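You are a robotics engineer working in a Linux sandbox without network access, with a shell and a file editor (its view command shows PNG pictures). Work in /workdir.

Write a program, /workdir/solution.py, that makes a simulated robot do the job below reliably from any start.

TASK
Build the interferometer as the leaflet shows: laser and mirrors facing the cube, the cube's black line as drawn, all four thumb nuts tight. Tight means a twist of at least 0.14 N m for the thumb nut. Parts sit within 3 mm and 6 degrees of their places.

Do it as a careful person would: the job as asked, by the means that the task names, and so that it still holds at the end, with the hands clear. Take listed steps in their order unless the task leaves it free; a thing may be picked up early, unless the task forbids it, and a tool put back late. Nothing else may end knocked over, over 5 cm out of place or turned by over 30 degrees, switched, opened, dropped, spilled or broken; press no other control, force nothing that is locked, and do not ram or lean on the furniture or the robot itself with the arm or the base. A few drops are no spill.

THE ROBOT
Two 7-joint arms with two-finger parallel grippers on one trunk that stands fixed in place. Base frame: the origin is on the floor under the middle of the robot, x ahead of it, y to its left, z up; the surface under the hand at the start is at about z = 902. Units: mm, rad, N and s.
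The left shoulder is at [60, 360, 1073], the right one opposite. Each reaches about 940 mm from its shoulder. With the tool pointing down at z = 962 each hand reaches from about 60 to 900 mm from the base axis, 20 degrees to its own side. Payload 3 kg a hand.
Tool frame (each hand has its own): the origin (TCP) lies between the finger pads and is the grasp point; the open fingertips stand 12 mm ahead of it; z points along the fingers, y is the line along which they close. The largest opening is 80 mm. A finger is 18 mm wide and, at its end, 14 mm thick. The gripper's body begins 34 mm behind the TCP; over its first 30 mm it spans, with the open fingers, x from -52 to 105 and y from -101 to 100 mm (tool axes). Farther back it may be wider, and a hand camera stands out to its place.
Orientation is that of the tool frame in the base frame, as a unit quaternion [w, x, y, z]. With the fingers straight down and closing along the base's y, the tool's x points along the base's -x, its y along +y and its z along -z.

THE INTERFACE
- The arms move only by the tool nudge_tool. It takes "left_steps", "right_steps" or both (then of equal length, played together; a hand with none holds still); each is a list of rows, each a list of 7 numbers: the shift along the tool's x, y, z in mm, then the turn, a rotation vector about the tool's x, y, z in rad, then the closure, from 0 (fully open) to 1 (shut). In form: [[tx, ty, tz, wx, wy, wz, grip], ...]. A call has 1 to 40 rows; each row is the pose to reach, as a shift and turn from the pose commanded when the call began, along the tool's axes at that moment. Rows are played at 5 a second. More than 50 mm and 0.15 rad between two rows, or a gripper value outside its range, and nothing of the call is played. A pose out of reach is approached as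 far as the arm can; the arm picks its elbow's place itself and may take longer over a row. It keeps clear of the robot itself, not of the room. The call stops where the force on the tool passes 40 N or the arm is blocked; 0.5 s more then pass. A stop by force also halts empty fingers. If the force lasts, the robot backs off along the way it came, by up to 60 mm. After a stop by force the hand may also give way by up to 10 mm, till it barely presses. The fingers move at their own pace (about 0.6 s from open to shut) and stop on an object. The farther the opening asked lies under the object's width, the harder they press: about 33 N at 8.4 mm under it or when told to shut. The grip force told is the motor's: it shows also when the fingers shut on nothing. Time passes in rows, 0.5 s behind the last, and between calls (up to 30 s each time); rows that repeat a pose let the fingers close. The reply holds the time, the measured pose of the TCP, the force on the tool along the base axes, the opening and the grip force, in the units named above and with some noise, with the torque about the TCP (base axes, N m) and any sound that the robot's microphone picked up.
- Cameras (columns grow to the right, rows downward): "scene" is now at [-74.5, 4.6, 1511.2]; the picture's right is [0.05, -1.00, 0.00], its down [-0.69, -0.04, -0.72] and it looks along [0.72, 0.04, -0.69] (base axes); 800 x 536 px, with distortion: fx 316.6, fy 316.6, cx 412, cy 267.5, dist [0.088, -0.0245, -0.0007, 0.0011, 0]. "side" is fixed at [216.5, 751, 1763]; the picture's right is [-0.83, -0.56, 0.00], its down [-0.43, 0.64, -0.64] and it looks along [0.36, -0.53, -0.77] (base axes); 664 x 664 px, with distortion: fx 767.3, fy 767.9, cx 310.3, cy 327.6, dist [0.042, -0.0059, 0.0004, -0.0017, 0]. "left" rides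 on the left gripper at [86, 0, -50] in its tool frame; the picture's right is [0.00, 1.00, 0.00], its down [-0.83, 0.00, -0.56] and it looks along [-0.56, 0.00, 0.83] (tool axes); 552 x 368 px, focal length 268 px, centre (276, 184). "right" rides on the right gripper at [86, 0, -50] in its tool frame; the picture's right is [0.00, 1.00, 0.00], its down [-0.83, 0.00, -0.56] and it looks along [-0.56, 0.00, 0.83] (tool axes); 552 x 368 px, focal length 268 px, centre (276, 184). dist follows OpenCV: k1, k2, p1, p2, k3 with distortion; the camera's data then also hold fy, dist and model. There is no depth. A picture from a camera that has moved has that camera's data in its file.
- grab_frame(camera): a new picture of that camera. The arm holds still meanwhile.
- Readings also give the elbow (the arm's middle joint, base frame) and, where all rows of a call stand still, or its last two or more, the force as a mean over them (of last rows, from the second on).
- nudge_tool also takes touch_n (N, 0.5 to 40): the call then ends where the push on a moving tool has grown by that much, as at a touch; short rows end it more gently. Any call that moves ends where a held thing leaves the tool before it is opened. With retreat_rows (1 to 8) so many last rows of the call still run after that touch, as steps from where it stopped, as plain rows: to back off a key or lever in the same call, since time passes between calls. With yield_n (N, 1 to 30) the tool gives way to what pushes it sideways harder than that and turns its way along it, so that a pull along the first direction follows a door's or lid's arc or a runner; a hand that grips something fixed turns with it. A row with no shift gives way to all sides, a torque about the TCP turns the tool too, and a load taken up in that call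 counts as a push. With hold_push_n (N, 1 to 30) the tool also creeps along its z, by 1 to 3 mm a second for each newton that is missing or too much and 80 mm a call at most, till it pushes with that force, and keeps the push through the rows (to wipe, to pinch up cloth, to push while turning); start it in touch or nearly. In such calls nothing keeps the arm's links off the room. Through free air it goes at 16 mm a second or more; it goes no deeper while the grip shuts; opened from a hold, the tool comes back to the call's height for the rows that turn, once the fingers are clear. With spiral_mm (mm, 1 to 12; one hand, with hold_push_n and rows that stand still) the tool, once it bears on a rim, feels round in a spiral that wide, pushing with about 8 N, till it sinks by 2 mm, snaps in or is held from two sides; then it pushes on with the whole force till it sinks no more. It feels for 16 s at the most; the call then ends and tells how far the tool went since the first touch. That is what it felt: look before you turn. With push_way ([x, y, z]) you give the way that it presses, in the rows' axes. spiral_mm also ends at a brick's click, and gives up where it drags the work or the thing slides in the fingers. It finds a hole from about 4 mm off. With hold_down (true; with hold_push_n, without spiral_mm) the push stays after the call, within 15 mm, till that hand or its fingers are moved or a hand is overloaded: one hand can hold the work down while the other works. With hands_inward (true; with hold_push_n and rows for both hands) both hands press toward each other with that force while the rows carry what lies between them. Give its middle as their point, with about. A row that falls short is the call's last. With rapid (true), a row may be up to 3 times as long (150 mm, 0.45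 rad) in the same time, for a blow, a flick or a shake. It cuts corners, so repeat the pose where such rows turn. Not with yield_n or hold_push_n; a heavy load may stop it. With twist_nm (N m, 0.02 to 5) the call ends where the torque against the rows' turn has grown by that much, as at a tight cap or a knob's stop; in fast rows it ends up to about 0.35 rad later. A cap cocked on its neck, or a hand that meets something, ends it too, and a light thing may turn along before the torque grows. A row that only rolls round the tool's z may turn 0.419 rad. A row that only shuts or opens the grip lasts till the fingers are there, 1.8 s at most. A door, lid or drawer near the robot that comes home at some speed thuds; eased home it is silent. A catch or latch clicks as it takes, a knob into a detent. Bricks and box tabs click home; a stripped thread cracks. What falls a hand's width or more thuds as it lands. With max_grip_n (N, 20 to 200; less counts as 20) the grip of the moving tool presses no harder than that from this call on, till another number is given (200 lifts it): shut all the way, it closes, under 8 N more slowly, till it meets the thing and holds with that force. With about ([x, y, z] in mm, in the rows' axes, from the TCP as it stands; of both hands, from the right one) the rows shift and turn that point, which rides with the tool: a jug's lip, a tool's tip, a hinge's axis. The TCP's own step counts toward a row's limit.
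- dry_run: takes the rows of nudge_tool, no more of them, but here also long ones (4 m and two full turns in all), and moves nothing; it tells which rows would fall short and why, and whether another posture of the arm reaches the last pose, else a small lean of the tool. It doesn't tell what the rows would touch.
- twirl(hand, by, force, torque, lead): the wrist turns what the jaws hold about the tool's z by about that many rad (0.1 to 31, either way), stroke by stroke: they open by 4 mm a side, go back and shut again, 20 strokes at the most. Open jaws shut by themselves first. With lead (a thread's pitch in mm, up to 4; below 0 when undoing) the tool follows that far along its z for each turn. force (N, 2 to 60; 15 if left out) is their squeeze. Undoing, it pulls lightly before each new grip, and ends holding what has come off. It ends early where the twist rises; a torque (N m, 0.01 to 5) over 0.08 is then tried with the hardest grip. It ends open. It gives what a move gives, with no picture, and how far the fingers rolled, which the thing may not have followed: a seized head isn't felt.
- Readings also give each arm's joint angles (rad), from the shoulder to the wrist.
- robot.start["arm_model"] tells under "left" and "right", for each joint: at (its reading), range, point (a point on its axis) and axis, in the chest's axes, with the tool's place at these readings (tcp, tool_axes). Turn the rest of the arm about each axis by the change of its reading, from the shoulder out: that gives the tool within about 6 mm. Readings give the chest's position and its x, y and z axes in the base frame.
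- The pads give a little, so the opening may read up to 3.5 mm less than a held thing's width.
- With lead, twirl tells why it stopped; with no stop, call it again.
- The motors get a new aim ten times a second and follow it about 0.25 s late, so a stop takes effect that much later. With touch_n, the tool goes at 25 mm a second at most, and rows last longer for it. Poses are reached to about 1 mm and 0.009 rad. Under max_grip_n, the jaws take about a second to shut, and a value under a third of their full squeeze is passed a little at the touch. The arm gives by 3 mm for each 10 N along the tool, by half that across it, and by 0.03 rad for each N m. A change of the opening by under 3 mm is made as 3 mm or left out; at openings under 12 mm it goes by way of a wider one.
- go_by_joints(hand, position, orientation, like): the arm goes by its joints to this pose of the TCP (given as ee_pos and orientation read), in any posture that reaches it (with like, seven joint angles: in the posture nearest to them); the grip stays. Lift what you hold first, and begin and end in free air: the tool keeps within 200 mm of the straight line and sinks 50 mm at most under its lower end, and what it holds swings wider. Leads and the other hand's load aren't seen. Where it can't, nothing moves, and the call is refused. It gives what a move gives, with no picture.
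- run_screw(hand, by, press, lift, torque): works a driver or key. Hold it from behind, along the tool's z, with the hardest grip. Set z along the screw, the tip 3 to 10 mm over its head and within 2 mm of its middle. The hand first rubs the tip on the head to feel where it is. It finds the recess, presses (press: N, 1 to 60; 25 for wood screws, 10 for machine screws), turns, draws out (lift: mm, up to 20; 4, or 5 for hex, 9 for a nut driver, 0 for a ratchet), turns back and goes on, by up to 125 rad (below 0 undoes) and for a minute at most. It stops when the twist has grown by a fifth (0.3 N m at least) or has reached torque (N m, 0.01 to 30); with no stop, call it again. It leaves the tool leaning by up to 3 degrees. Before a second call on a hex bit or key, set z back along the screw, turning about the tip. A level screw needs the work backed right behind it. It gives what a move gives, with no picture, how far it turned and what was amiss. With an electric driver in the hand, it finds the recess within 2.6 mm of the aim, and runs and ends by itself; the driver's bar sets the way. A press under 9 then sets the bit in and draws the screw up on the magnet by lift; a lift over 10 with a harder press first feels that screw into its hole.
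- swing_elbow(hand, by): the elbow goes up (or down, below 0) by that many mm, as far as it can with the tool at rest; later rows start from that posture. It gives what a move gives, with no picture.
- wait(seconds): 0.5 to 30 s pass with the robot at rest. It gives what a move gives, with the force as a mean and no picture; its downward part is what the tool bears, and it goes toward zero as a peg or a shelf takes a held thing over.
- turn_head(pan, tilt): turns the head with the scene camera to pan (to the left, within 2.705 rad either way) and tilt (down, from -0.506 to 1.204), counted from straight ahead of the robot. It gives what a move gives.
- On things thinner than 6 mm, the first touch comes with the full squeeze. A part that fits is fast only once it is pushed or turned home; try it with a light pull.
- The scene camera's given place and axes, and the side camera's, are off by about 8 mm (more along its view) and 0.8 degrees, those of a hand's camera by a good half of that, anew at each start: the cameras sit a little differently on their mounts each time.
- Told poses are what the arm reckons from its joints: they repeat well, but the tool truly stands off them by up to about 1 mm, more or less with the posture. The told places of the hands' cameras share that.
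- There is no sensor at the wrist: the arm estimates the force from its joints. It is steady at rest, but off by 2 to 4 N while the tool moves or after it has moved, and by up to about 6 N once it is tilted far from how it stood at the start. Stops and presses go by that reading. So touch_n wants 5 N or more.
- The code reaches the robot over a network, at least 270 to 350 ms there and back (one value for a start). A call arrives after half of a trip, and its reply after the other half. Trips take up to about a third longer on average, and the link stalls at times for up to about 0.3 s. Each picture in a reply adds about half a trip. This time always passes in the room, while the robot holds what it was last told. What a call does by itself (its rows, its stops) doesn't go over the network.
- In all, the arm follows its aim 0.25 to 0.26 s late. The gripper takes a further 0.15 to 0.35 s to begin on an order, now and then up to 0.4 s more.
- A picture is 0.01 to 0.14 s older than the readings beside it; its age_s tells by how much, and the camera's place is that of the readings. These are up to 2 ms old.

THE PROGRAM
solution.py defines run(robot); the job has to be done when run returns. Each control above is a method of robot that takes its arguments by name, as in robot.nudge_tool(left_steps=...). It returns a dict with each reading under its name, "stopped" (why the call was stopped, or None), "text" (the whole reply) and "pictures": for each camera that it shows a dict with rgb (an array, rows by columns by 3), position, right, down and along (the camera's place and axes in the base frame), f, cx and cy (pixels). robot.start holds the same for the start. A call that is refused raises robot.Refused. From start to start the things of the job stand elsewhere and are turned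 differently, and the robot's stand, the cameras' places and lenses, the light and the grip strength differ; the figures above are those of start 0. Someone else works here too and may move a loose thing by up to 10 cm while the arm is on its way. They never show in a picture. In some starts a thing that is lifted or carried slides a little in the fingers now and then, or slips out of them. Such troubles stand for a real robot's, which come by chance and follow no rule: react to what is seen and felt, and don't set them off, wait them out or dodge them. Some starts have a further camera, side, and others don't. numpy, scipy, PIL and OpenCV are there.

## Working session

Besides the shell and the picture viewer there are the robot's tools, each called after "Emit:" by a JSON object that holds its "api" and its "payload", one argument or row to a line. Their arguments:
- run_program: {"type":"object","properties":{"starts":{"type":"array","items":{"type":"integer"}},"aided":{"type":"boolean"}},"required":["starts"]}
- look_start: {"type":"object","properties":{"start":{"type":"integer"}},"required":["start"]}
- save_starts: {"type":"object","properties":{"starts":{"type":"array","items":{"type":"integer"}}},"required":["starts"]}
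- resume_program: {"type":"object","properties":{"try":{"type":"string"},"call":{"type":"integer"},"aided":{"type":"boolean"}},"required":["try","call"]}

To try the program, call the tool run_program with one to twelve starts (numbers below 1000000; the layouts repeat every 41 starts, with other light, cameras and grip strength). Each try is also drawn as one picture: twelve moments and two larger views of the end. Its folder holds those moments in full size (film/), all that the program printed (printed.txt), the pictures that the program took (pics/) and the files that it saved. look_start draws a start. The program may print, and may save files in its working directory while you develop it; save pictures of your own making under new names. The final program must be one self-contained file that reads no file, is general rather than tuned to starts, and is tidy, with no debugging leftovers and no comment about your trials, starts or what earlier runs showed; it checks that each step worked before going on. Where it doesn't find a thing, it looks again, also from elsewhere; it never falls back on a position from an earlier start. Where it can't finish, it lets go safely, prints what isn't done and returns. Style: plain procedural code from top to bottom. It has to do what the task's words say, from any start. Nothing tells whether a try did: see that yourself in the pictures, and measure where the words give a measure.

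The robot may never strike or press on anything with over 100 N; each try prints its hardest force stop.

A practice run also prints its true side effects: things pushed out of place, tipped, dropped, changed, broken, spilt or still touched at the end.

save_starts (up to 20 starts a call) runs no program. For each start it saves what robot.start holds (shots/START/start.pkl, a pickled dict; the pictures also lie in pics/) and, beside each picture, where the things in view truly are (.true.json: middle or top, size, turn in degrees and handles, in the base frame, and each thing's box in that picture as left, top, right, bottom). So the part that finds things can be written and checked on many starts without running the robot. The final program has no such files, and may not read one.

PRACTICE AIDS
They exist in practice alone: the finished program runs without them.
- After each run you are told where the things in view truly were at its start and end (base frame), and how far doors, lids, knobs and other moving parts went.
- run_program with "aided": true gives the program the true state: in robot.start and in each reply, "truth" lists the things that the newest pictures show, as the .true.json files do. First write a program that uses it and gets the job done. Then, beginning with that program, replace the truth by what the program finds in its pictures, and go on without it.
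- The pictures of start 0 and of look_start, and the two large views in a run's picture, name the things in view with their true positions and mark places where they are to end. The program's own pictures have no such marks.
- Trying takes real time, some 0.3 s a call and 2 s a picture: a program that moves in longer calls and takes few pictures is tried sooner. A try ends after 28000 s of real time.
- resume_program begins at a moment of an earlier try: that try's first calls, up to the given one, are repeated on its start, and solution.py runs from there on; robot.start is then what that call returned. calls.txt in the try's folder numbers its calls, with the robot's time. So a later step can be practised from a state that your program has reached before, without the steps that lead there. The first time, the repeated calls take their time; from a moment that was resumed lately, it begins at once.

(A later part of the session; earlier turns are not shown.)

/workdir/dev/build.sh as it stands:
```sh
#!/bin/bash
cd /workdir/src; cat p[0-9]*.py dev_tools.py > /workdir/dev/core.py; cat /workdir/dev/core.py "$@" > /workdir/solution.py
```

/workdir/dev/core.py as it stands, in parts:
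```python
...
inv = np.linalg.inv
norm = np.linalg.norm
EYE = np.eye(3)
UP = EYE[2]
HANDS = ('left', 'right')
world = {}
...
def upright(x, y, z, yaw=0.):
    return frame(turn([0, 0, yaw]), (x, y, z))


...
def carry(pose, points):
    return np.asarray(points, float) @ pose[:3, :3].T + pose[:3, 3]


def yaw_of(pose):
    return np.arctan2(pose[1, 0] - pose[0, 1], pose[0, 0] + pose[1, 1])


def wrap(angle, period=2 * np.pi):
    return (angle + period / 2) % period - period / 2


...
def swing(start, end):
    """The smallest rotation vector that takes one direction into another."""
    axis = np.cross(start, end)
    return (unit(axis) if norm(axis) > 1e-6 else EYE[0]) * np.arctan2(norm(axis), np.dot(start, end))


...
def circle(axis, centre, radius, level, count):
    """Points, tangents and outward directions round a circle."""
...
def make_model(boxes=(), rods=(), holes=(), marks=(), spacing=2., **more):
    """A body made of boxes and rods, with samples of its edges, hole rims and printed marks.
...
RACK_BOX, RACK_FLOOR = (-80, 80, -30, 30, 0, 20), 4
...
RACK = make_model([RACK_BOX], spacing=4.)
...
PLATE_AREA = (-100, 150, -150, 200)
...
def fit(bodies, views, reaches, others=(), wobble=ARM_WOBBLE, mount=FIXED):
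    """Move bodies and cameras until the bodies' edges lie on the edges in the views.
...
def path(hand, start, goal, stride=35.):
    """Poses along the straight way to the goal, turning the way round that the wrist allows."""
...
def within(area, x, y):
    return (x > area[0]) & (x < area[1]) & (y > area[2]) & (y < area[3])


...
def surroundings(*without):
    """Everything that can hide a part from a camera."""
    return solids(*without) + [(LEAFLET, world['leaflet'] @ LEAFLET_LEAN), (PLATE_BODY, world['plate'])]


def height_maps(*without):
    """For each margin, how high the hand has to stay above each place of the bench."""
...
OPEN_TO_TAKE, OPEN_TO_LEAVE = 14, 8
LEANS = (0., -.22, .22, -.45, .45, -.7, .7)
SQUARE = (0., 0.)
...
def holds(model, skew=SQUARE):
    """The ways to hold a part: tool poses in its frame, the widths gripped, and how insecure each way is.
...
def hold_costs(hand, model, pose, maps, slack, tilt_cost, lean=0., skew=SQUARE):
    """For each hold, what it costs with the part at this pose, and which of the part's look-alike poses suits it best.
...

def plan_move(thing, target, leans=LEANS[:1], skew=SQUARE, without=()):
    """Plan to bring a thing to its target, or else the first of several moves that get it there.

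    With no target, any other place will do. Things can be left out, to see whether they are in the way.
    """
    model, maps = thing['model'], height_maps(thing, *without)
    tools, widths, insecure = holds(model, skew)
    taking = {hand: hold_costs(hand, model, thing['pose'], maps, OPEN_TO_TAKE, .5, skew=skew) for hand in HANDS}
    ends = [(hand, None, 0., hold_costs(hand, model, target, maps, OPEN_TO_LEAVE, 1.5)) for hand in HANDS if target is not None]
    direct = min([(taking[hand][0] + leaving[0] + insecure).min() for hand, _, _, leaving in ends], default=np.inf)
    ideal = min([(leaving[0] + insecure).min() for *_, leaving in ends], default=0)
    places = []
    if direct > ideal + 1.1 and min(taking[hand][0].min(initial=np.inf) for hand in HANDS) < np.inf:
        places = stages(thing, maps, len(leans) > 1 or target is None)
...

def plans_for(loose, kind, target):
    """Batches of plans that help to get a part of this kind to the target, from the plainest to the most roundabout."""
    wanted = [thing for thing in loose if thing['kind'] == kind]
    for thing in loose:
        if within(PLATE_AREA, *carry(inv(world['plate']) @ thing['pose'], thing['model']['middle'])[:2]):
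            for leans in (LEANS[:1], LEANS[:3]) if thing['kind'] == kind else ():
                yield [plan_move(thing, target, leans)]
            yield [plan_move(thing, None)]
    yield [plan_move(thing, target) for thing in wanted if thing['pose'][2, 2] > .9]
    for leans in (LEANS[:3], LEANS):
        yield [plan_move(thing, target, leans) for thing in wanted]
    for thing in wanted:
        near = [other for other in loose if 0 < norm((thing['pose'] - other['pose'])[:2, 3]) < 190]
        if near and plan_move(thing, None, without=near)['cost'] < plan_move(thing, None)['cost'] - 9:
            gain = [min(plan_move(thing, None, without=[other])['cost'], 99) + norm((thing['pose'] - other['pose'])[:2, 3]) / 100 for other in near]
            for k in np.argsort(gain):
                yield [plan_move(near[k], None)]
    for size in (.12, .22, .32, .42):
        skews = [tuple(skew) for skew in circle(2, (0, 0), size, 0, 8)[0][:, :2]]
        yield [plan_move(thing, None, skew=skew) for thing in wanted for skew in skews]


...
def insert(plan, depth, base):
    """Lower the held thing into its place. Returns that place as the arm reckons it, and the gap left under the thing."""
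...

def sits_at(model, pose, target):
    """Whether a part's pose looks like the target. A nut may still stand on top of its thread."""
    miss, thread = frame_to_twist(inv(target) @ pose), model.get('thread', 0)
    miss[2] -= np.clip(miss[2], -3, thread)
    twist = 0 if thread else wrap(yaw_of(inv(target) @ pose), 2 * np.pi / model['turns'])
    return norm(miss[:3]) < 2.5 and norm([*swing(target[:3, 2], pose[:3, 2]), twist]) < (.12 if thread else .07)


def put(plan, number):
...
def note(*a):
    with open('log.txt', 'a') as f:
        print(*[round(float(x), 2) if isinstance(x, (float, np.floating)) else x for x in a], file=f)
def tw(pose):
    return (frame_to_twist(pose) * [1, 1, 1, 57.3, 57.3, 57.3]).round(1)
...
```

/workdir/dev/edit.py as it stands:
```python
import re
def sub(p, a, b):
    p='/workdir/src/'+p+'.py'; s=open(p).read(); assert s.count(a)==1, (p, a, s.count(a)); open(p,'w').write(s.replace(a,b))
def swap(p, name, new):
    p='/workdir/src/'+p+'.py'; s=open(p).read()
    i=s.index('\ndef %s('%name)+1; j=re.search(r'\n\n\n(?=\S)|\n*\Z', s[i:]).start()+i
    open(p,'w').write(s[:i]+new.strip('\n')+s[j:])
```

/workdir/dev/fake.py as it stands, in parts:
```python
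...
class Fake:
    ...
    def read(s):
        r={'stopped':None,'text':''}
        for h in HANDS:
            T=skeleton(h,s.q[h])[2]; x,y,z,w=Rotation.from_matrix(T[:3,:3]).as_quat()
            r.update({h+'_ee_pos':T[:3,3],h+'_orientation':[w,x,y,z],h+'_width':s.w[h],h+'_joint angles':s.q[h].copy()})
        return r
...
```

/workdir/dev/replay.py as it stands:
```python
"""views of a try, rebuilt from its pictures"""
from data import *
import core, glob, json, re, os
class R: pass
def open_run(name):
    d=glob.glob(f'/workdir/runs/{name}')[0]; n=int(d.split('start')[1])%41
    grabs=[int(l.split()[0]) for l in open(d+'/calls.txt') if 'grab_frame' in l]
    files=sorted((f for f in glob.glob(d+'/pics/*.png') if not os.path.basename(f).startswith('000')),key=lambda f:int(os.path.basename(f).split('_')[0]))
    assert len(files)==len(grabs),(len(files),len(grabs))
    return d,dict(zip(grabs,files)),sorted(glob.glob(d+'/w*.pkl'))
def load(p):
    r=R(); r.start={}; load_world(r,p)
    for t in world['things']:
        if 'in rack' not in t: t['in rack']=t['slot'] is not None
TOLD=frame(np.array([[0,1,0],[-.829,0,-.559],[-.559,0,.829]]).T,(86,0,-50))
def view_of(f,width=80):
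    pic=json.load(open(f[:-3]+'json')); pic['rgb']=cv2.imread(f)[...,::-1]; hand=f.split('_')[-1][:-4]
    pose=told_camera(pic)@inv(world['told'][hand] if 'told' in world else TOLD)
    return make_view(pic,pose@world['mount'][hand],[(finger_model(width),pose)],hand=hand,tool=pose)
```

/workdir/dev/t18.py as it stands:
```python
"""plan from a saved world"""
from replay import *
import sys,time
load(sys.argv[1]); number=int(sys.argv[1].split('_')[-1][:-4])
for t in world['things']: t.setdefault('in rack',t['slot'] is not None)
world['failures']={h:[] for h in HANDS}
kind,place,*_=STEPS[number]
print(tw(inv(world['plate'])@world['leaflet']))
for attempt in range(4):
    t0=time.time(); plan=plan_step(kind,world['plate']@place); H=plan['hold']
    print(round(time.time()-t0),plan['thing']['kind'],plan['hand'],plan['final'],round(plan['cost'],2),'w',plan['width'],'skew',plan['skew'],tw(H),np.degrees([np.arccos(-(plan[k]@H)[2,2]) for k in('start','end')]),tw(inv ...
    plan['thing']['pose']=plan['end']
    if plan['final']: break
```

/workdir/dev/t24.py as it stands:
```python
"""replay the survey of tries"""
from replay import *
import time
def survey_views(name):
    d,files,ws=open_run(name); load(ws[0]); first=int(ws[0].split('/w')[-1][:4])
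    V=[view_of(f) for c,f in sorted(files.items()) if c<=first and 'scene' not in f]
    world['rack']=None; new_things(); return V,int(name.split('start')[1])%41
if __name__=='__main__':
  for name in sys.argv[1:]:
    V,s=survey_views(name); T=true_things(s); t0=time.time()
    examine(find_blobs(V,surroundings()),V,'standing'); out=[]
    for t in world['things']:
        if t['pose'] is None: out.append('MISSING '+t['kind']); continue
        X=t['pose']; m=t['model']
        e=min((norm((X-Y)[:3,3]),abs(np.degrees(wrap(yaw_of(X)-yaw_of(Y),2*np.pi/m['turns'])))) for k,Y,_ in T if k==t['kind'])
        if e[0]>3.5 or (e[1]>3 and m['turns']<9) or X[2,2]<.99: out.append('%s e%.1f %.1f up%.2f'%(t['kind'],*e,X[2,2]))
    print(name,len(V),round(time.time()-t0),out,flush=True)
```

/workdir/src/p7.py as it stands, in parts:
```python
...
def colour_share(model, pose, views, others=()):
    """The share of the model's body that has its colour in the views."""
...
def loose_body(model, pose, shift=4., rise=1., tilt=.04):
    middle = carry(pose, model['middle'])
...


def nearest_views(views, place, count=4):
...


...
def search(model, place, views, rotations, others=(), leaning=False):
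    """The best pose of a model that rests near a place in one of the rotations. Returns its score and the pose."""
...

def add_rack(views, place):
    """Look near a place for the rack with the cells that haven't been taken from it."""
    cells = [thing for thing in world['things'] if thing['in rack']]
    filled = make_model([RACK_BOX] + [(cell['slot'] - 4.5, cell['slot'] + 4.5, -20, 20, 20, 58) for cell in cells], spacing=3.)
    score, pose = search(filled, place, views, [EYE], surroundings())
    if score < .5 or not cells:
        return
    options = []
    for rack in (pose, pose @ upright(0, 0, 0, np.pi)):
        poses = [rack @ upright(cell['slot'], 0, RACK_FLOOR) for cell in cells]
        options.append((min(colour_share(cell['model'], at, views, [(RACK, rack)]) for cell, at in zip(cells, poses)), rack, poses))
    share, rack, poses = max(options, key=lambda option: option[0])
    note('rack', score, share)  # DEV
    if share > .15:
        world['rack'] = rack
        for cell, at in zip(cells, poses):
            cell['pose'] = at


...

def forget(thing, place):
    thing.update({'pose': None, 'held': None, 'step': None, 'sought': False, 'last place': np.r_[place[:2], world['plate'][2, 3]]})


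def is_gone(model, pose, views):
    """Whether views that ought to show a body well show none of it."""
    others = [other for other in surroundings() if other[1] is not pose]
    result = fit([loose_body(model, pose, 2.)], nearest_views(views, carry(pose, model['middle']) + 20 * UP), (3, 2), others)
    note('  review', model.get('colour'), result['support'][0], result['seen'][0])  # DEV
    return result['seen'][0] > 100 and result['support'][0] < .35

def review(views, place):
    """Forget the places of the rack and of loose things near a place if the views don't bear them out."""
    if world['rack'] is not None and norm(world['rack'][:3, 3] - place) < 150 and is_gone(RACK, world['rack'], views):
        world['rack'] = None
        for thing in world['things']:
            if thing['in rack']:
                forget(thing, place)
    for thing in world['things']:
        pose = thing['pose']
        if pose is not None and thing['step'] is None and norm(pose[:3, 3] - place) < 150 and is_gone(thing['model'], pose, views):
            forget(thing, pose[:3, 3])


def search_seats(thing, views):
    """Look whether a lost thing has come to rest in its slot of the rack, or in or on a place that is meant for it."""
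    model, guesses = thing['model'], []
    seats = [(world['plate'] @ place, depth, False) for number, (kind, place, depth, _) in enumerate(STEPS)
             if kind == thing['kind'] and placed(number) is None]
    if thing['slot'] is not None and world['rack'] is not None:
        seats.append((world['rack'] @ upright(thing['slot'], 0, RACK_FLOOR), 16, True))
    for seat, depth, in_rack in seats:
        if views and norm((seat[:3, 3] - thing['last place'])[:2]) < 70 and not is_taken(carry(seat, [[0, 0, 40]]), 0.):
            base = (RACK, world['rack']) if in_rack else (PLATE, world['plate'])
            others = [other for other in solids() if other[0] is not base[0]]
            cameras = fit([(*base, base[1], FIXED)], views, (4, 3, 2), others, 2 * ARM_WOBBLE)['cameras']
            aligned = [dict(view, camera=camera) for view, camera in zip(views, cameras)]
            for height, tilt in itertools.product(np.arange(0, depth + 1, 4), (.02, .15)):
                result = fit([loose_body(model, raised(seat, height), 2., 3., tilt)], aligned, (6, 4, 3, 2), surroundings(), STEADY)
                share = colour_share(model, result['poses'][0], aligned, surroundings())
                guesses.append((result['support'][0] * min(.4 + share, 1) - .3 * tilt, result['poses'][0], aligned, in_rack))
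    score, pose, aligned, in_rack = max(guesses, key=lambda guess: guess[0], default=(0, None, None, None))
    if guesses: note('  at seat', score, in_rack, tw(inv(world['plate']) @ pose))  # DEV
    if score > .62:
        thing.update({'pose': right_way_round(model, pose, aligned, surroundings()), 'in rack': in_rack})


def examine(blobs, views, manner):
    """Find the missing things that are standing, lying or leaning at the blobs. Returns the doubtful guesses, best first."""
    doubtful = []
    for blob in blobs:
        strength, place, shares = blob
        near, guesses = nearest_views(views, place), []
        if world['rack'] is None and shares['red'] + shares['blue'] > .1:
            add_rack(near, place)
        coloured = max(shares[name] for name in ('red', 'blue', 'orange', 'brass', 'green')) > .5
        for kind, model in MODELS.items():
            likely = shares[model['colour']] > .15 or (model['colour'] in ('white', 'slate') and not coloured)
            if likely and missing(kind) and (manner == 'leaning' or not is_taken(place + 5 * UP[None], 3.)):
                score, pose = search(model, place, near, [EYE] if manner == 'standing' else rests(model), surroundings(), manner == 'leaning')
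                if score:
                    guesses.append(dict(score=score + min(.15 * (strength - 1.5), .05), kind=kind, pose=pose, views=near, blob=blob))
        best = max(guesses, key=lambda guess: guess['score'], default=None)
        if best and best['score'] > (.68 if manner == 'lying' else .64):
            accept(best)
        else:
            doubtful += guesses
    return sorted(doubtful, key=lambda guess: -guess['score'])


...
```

```bash
cd /workdir; grep -h -B9 "does not sit right" runs/023*/log.txt | cut -c1-150; python3 - <<'E'
import re,glob,numpy as np
R={}
for f in glob.glob('/workdir/runs/02[0-3]_*/log.txt'):
    L=open(f).read().split('\n'); kind=None
    for i,l in enumerate(L):
        m=re.match(r'\d+ (\w+ \w+) \w+ True',l)
        if m: kind=m.group(1)
        if l.startswith('  gap') and L[i+1].startswith('  fit'):
            v=[float(x) for x in re.findall(r'-?\d+\.?\d*',L[i+1])]
            R.setdefault(kind,[]).append([v[1],np.hypot(*v[3:5]),v[5],np.hypot(*v[6:8]),abs(v[8]),float(l.split()[1])])
np.set_printoptions(precision=2,suppress=True)
for k,v in R.items():
    v=np.array(v); print(k,len(v),'min',v.min(0),'med',np.median(v,0),'max',v.max(0))
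E
```

```text
  held 8.6 0.7 68.0 [-0.6 -0.  -0.2 -0.4  1.7 -0. ]
  held 8.6 0.63 84.0 [ 5.6  0.2 -4.1  0.1 -4.4  0.1]
  held 8.6 0.64 86.0 [ 6.1  0.2 -4.   0.1 -5.3  0.1]
  held 8.6 0.57 74.0 [ 4.6  0.2  0.9 -0.4 -8.5  0.2]
  SLID 57 0.71 [ 0.8 -0.  -0.6 -0.4 -0.4 -0. ]
  target 58 0.95 407.0 [ 0.57 -0.25  0.15] [-0.3  0.1 -0.   0.1 -0.1 -0.3]
  gap -1.37 [3.6, 2.3, 0.9]
  fit 59 0.75 78.0 [-0.4 -2.8  0.3 -1.5  0.  -0. ]
  ways 8.0 [-0. -0.  0.  8.] [8] red
TROUBLE (5,): the mirror cell does not sit right 378 [-182.6  508.8  323.2] [ -1.5 -74.7 123.7]
--
  held 8.6 0.98 82.0 [-2.6 -0.1  1.4 -0.  -0.8 -0. ]
  held 8.6 0.99 84.0 [-2.1 -0.1  1.5 -0.  -1.9 -0.1]
  held 8.6 0.71 72.0 [-5.2 -0.1 -0.3 -0.   9.1 -0. ]
  SLID 108 0.99 [-2.1 -0.1  1.5 -0.  -1.9 -0.1]
  held 8.6 0.85 84.0 [ 0.   0.  -0.1 -0.2 -0.1  0.1]
  target 109 0.95 255.0 [0.62 0.79 0.14] [-0.1 -0.3 -0.  -0.  -0.  -0.4]
  gap -1.24 [-2.7, -0.5, 1.7]
  fit 110 0.98 78.0 [-0.1  2.8  0.1  1.   0.3 -0.3]
  ways 8.0 [-0. -0.  0.  8.] [8] blue
TROUBLE (14,): the lens cell does not sit right 729 [-80.5 463.7 324.1] [ -0.2  64.7 123.1]
cell mount 29 min [ 0.64  0.32 -1.6   0.1   0.   -0.77] med [ 0.81  0.61 -0.5   0.36  0.2  -0.28] max [0.87 1.6  0.4  1.   1.   0.59]
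thumb nut 49 min [ 0.49  0.14 -0.9   0.1   0.    4.13] med [ 0.78  0.54 -0.1   0.91  0.    5.52] max [0.88 1.22 0.7  3.8  5.3  7.61]
mirror cell 25 min [ 0.75  0.2  -0.8   0.2   0.   -2.64] med [ 0.92  1.21  0.1   1.17  0.3  -0.24] max [0.98 2.83 0.5  1.92 0.8  0.65]
prism table 13 min [ 0.79  0.14 -1.3   0.1   0.   -0.68] med [ 0.88  0.36 -0.4   0.81  0.2  -0.13] max [0.97 0.63 0.1  1.24 0.6  0.21]
splitter cube 12 min [ 0.85  0.2  -0.6   0.32  0.   -0.07] med [ 0.97  0.53 -0.05  0.57  0.3   0.51] max [1.   1.63 1.   1.65 0.7  2.09]
laser riser 11 min [ 0.79  0.1  -0.9   0.    0.   -0.64] med [ 0.84  0.45 -0.5   0.22  0.2  -0.26] max [ 0.87  1.63 -0.1   0.58  0.7   0.25]
laser head 10 min [ 0.72  0.22 -0.2   0.1   0.   -0.21] med [0.89 0.86 0.6  0.78 0.3  0.46] max [0.96 1.82 0.9  1.33 0.8  0.73]
clamp bridge 11 min [ 0.85  0.45 -1.3   0.73  0.   -0.98] med [ 0.89  0.91 -0.4   1.43  0.2  -0.22] max [0.91 1.52 0.3  2.1  0.9  0.61]
lens holder 11 min [ 0.74  0.1  -1.5   0.1   0.1  -1.05] med [ 0.86  0.41 -0.6   0.22  0.3  -0.28] max [0.92 0.89 0.   0.54 0.7  0.43]
lens cell 10 min [ 0.64  0.28 -0.2   0.2   0.2  -1.48] med [0.98 1.19 0.15 0.73 0.45 0.2 ] max [1.   2.8  0.4  1.5  0.6  1.69]
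viewing screen 10 min [ 0.78  0.22 -1.4   0.1   0.   -1.78] med [ 0.93  0.53 -0.95  0.22  0.3  -0.28] max [ 0.98  1.5  -0.3   0.36  0.4   1.19]
```

```bash
cd /workdir/dev; cat > /tmp/e9.py <<'E'
import sys; sys.path.insert(0,'/workdir/dev')
from edit import *
swap('p7','add_rack','''
def find_rack(blobs, views):
    """Look at the red and blue blobs for the rack with the cells that haven't been taken from it."""
    cells = [thing for thing in world['things'] if thing['in rack']]
    filled = make_model([RACK_BOX] + [(cell['slot'] - 4.5, cell['slot'] + 4.5, -20, 20, 20, 58) for cell in cells], spacing=3.)
    options = []
    for place in [place for _, place, shares in blobs if cells and shares['red'] + shares['blue'] > .1][:5]:
        near = nearest_views(views, place)
        score, pose = search(filled, place, near, [EYE], surroundings())
        for rack in (pose, pose @ upright(0, 0, 0, np.pi)) if score > .5 else ():
            poses = [rack @ upright(cell['slot'], 0, RACK_FLOOR) for cell in cells]
            shares = [colour_share(cell['model'], at, near, [(RACK, rack)]) for cell, at in zip(cells, poses)]
            options.append((score + np.mean(shares), rack, poses, shares))
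    score, rack, poses, shares = max(options, key=lambda option: option[0], default=(0, None, [], [0]))
    note('rack', score, np.array(shares))  # DEV
    if max(shares) > .35:
        world['rack'] = rack
        for cell, at, share in zip(cells, poses, shares):
            cell.update({'pose': at} if share > .2 else {'in rack': False})
''')
sub('p7',"""    doubtful = []
    for blob in blobs:
        strength, place, shares = blob
        near, guesses = nearest_views(views, place), []
        if world['rack'] is None and shares['red'] + shares['blue'] > .1:
            add_rack(near, place)
""","""    if world['rack'] is None:
        find_rack(blobs, views)
    doubtful = []
    for blob in blobs:
        strength, place, shares = blob
        near, guesses = nearest_views(views, place), []
""")
swap('p7','forget','''
def forget(thing, place):
    """Give up a thing's pose. If it is a cell in the rack, the rack and the other cells in it have to be found anew too."""
    lost = [thing]
    if thing['in rack']:
        world['rack'], lost = None, [other for other in world['things'] if other['in rack']]
    for other in lost:
        other.update({'pose': None, 'held': None, 'step': None, 'sought': False, 'last place': np.r_[place[:2], world['plate'][2, 3]]})
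''')
swap('p7','is_gone','''
def review(views, place):
    \"\"\"Forget the loose things near a place if views that ought to show them well show nothing of them.\"\"\"
    for thing in world['things']:
        model, pose = thing['model'], thing['pose']
        if pose is not None and thing['step'] is None and norm(pose[:3, 3] - place) < 150:
            result = fit([loose_body(model, pose, 2.)], nearest_views(views, carry(pose, model['middle']) + 20 * UP), (3, 2), surroundings(thing))
            note('  review', model.get('colour'), result['support'][0], result['seen'][0])  # DEV
            if result['seen'][0] > 100 and result['support'][0] < .35:
                forget(thing, pose[:3, 3])
@@''')
s=open('/workdir/src/p7.py').read(); i=s.index('@@'); j=s.index('\n\n\ndef search_seats'); open('/workdir/src/p7.py','w').write(s[:i].rstrip('\n')+s[j:])
swap('p8','sits_at','''
def sits_at(model, pose, target):
    """Whether a part's pose looks like the target. A nut may still stand on top of its thread."""
    miss, thread = carry(inv(target) @ pose, model['middle']) - model['middle'], model.get('thread', 0)
    miss[2] -= np.clip(miss[2], -3, thread)
    twist = 0 if thread else wrap(yaw_of(inv(target) @ pose), 2 * np.pi / model['turns'])
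    return norm(miss) < 2.8 and norm([*swing(target[:3, 2], pose[:3, 2]), twist]) < (.12 if thread else .07)
''')
swap('p6','plans_for','''
def taking_cost(thing, skews, without=()):
    maps = height_maps(thing, *without)
    return min(hold_costs(hand, thing['model'], thing['pose'], maps, OPEN_TO_TAKE, .5, skew=skew)[0].min(initial=99) for hand in HANDS for skew in skews)


def plans_for(loose, kind, target):
    """Batches of plans that help to get a part of this kind to the target, from the plainest to the most roundabout."""
    wanted = [thing for thing in loose if thing['kind'] == kind]
    for thing in loose:
        if within(PLATE_AREA, *carry(inv(world['plate']) @ thing['pose'], thing['model']['middle'])[:2]):
            for leans in (LEANS[:1], LEANS[:3]) if thing['kind'] == kind else ():
                yield [plan_move(thing, target, leans)]
            yield [plan_move(thing, None)]
    yield [plan_move(thing, target) for thing in wanted if thing['pose'][2, 2] > .9]
    for leans in (LEANS[:3], LEANS):
        yield [plan_move(thing, target, leans) for thing in wanted]
    for size in (0., .12, .22, .32, .42):
        skews = sorted({tuple(skew) for skew in circle(2, (0, 0), size, 0, 8)[0][:, :2]})
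        yield [plan_move(thing, None, skew=skew) for thing in wanted for skew in skews if size]
        for thing in wanted:
            near = [other for other in loose if 0 < norm((thing['pose'] - other['pose'])[:2, 3]) < 190]
            if near and taking_cost(thing, skews, near) < taking_cost(thing, skews) - .3:
                for other in sorted(near, key=lambda other: taking_cost(thing, skews, [other]) + norm((thing['pose'] - other['pose'])[:2, 3]) / 100):
                    yield [plan_move(other, None)]
''')
sub('p6',"def plan_move(thing, target, leans=LEANS[:1], skew=SQUARE, without=()):","def plan_move(thing, target, leans=LEANS[:1], skew=SQUARE):")
sub('p6',"""    With no target, any other place will do. Things can be left out, to see whether they are in the way.
""","""    With no target, any free place some way off will do.
""")
sub('p6',"model, maps = thing['model'], height_maps(thing, *without)","model, maps = thing['model'], height_maps(thing)")
E
python3 /tmp/e9.py; ./build.sh; sed -n '/^def forget/,/^def search_seats/p' ../src/p7.py; cd /tmp/w; ls /workdir/runs/023_start14/w*_12.pkl; (python3 /workdir/dev/t24.py 023_start23 023_start14 023_start4 023_start8 023_start28 023_start6 022_start6 022_start8 021_start0 021_start2 021_start3 021_start5 020_start1 > a.out 2>&1 &); python3 /workdir/dev/t18.py $(ls /workdir/runs/023_start14/w*_12.pkl | head -1); sleep 200; cat a.out
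```

```text
def forget(thing, place):
    """Give up a thing's pose. If it is a cell in the rack, the rack and the other cells in it have to be found anew too."""
    lost = [thing]
    if thing['in rack']:
        world['rack'], lost = None, [other for other in world['things'] if other['in rack']]
    for other in lost:
        other.update({'pose': None, 'held': None, 'step': None, 'sought': False, 'last place': np.r_[place[:2], world['plate'][2, 3]]})


def review(views, place):
    """Forget the loose things near a place if views that ought to show them well show nothing of them."""
    for thing in world['things']:
        model, pose = thing['model'], thing['pose']
        if pose is not None and thing['step'] is None and norm(pose[:3, 3] - place) < 150:
            result = fit([loose_body(model, pose, 2.)], nearest_views(views, carry(pose, model['middle']) + 20 * UP), (3, 2), surroundings(thing))
            note('  review', model.get('colour'), result['support'][0], result['seen'][0])  # DEV
            if result['seen'][0] > 100 and result['support'][0] < .35:
                forget(thing, pose[:3, 3])


def search_seats(thing, views):
/workdir/runs/023_start14/w0616_12.pkl
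/workdir/runs/023_start14/w0639_12.pkl
/workdir/runs/023_start14/w0657_12.pkl
/workdir/runs/023_start14/w0686_12.pkl
[182.6  26.1 -10.9   0.   -0.    0.2]
023_start23 22 40 ['laser head e3.9 0.2 up1.00', 'clamp bridge e4.0 0.2 up1.00']
023_start14 22 53 ['cell mount e3.6 0.1 up1.00', 'thumb nut e4.9 7.0 up1.00', 'thumb nut e3.6 3.6 up1.00']
023_start4 22 47 ['laser head e3.9 0.8 up1.00', 'thumb nut e3.5 2.6 up1.00']
023_start8 22 44 ['thumb nut e3.7 6.9 up1.00']Traceback (most recent call last):
  File "/workdir/dev/t18.py", line 10, in <module>
    t0=time.time(); plan=plan_step(kind,world['plate']@place); H=plan['hold']
                         ~~~~~~~~~^^^^^^^^^^^^^^^^^^^^^^^^^^^
  File "/workdir/dev/core.py", line 1082, in plan_step
    raise LookupError(f'no {kind} can be taken')
LookupError: no thumb nut can be taken
```

```bash
cat > /tmp/t26.py <<'E'
import sys; sys.path.insert(0,'/workdir/dev')
from replay import *
for f in ('w0616','w0639'):
    load(f'/workdir/runs/023_start14/{f}_12.pkl'); world['failures']={h:[] for h in HANDS}
    loose=[t for t in world['things'] if t['step'] is None]
    t=[t for t in loose if t['kind']=='thumb nut'][0]; near=[o for o in loose if 0<norm((t['pose']-o['pose'])[:2,3])<190]
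    print(tw(inv(world['plate'])@t['pose']),[o['kind'] for o in near],tw(inv(world['plate'])@world['rack']))
    for size in (0,.12,.22,.32):
        sk=sorted({tuple(s) for s in circle(2,(0,0),size,0,8)[0][:,:2]}); print(size,taking_cost(t,sk),taking_cost(t,sk,near),[len(holds(t['model'],s)[0]) for s in sk])
H=holds(t['model'])[0]; print(sorted({tuple(np.round([*(h[:3,3]+3*h[:3,2])[[0,2]],np.degrees(np.arccos(-h[2,2]))])) for h in H if h[2,2]<0 and h[0,2]>0})) 
E
cd /tmp/w; python3 /tmp/t26.py | sed 's/np.float64//g'; cat a.out
```

```text
023_start23 22 40 ['laser head e3.9 0.2 up1.00', 'clamp bridge e4.0 0.2 up1.00']
023_start14 22 53 ['cell mount e3.6 0.1 up1.00', 'thumb nut e4.9 7.0 up1.00', 'thumb nut e3.6 3.6 up1.00']
023_start4 22 47 ['laser head e3.9 0.8 up1.00', 'thumb nut e3.5 2.6 up1.00']
023_start8 22 44 ['thumb nut e3.7 6.9 up1.00']Traceback (most recent call last):
  File "/tmp/t26.py", line 6, in <module>
    t=[t for t in loose if t['kind']=='thumb nut'][0]; near=[o for o in loose if 0<norm((t['pose']-o['pose'])[:2,3])<190]
                                                                                         ~~~~~~~~~^~~~~~~~~~
TypeError: unsupported operand type(s) for -: 'NoneType' and 'NoneType'
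```

```bash
cd /workdir; ls; wc -l src/*.py solution.py; cat dev/build.sh; ls -d tries/* runs/* 2>/dev/null | tail -20
```

```text
dev
pics
runs
shots
solution.py
src
start0
v
    35 src/dev_tools.py
   186 src/p1.py
   116 src/p2.py
   179 src/p3.py
   206 src/p4.py
   196 src/p5.py
   214 src/p6.py
   355 src/p7.py
   489 src/p8.py
    25 src/tail_collect.py
    47 src/tail_exp.py
     1 src/tail_stress.py
  1976 solution.py
  4025 total
#!/bin/bash
cd /workdir/src; cat p[0-9]*.py dev_tools.py > /workdir/dev/core.py; cat /workdir/dev/core.py "$@" > /workdir/solution.py
runs/016_start0
runs/017_start1
runs/018_start1
runs/019_start1
runs/020_start0
runs/020_start1
runs/020_start2
runs/020_start3
runs/021_start0
runs/021_start2
runs/021_start3
runs/021_start5
runs/022_start6
runs/022_start8
runs/023_start14
runs/023_start23
runs/023_start28
runs/023_start4
runs/023_start6
runs/023_start8
```

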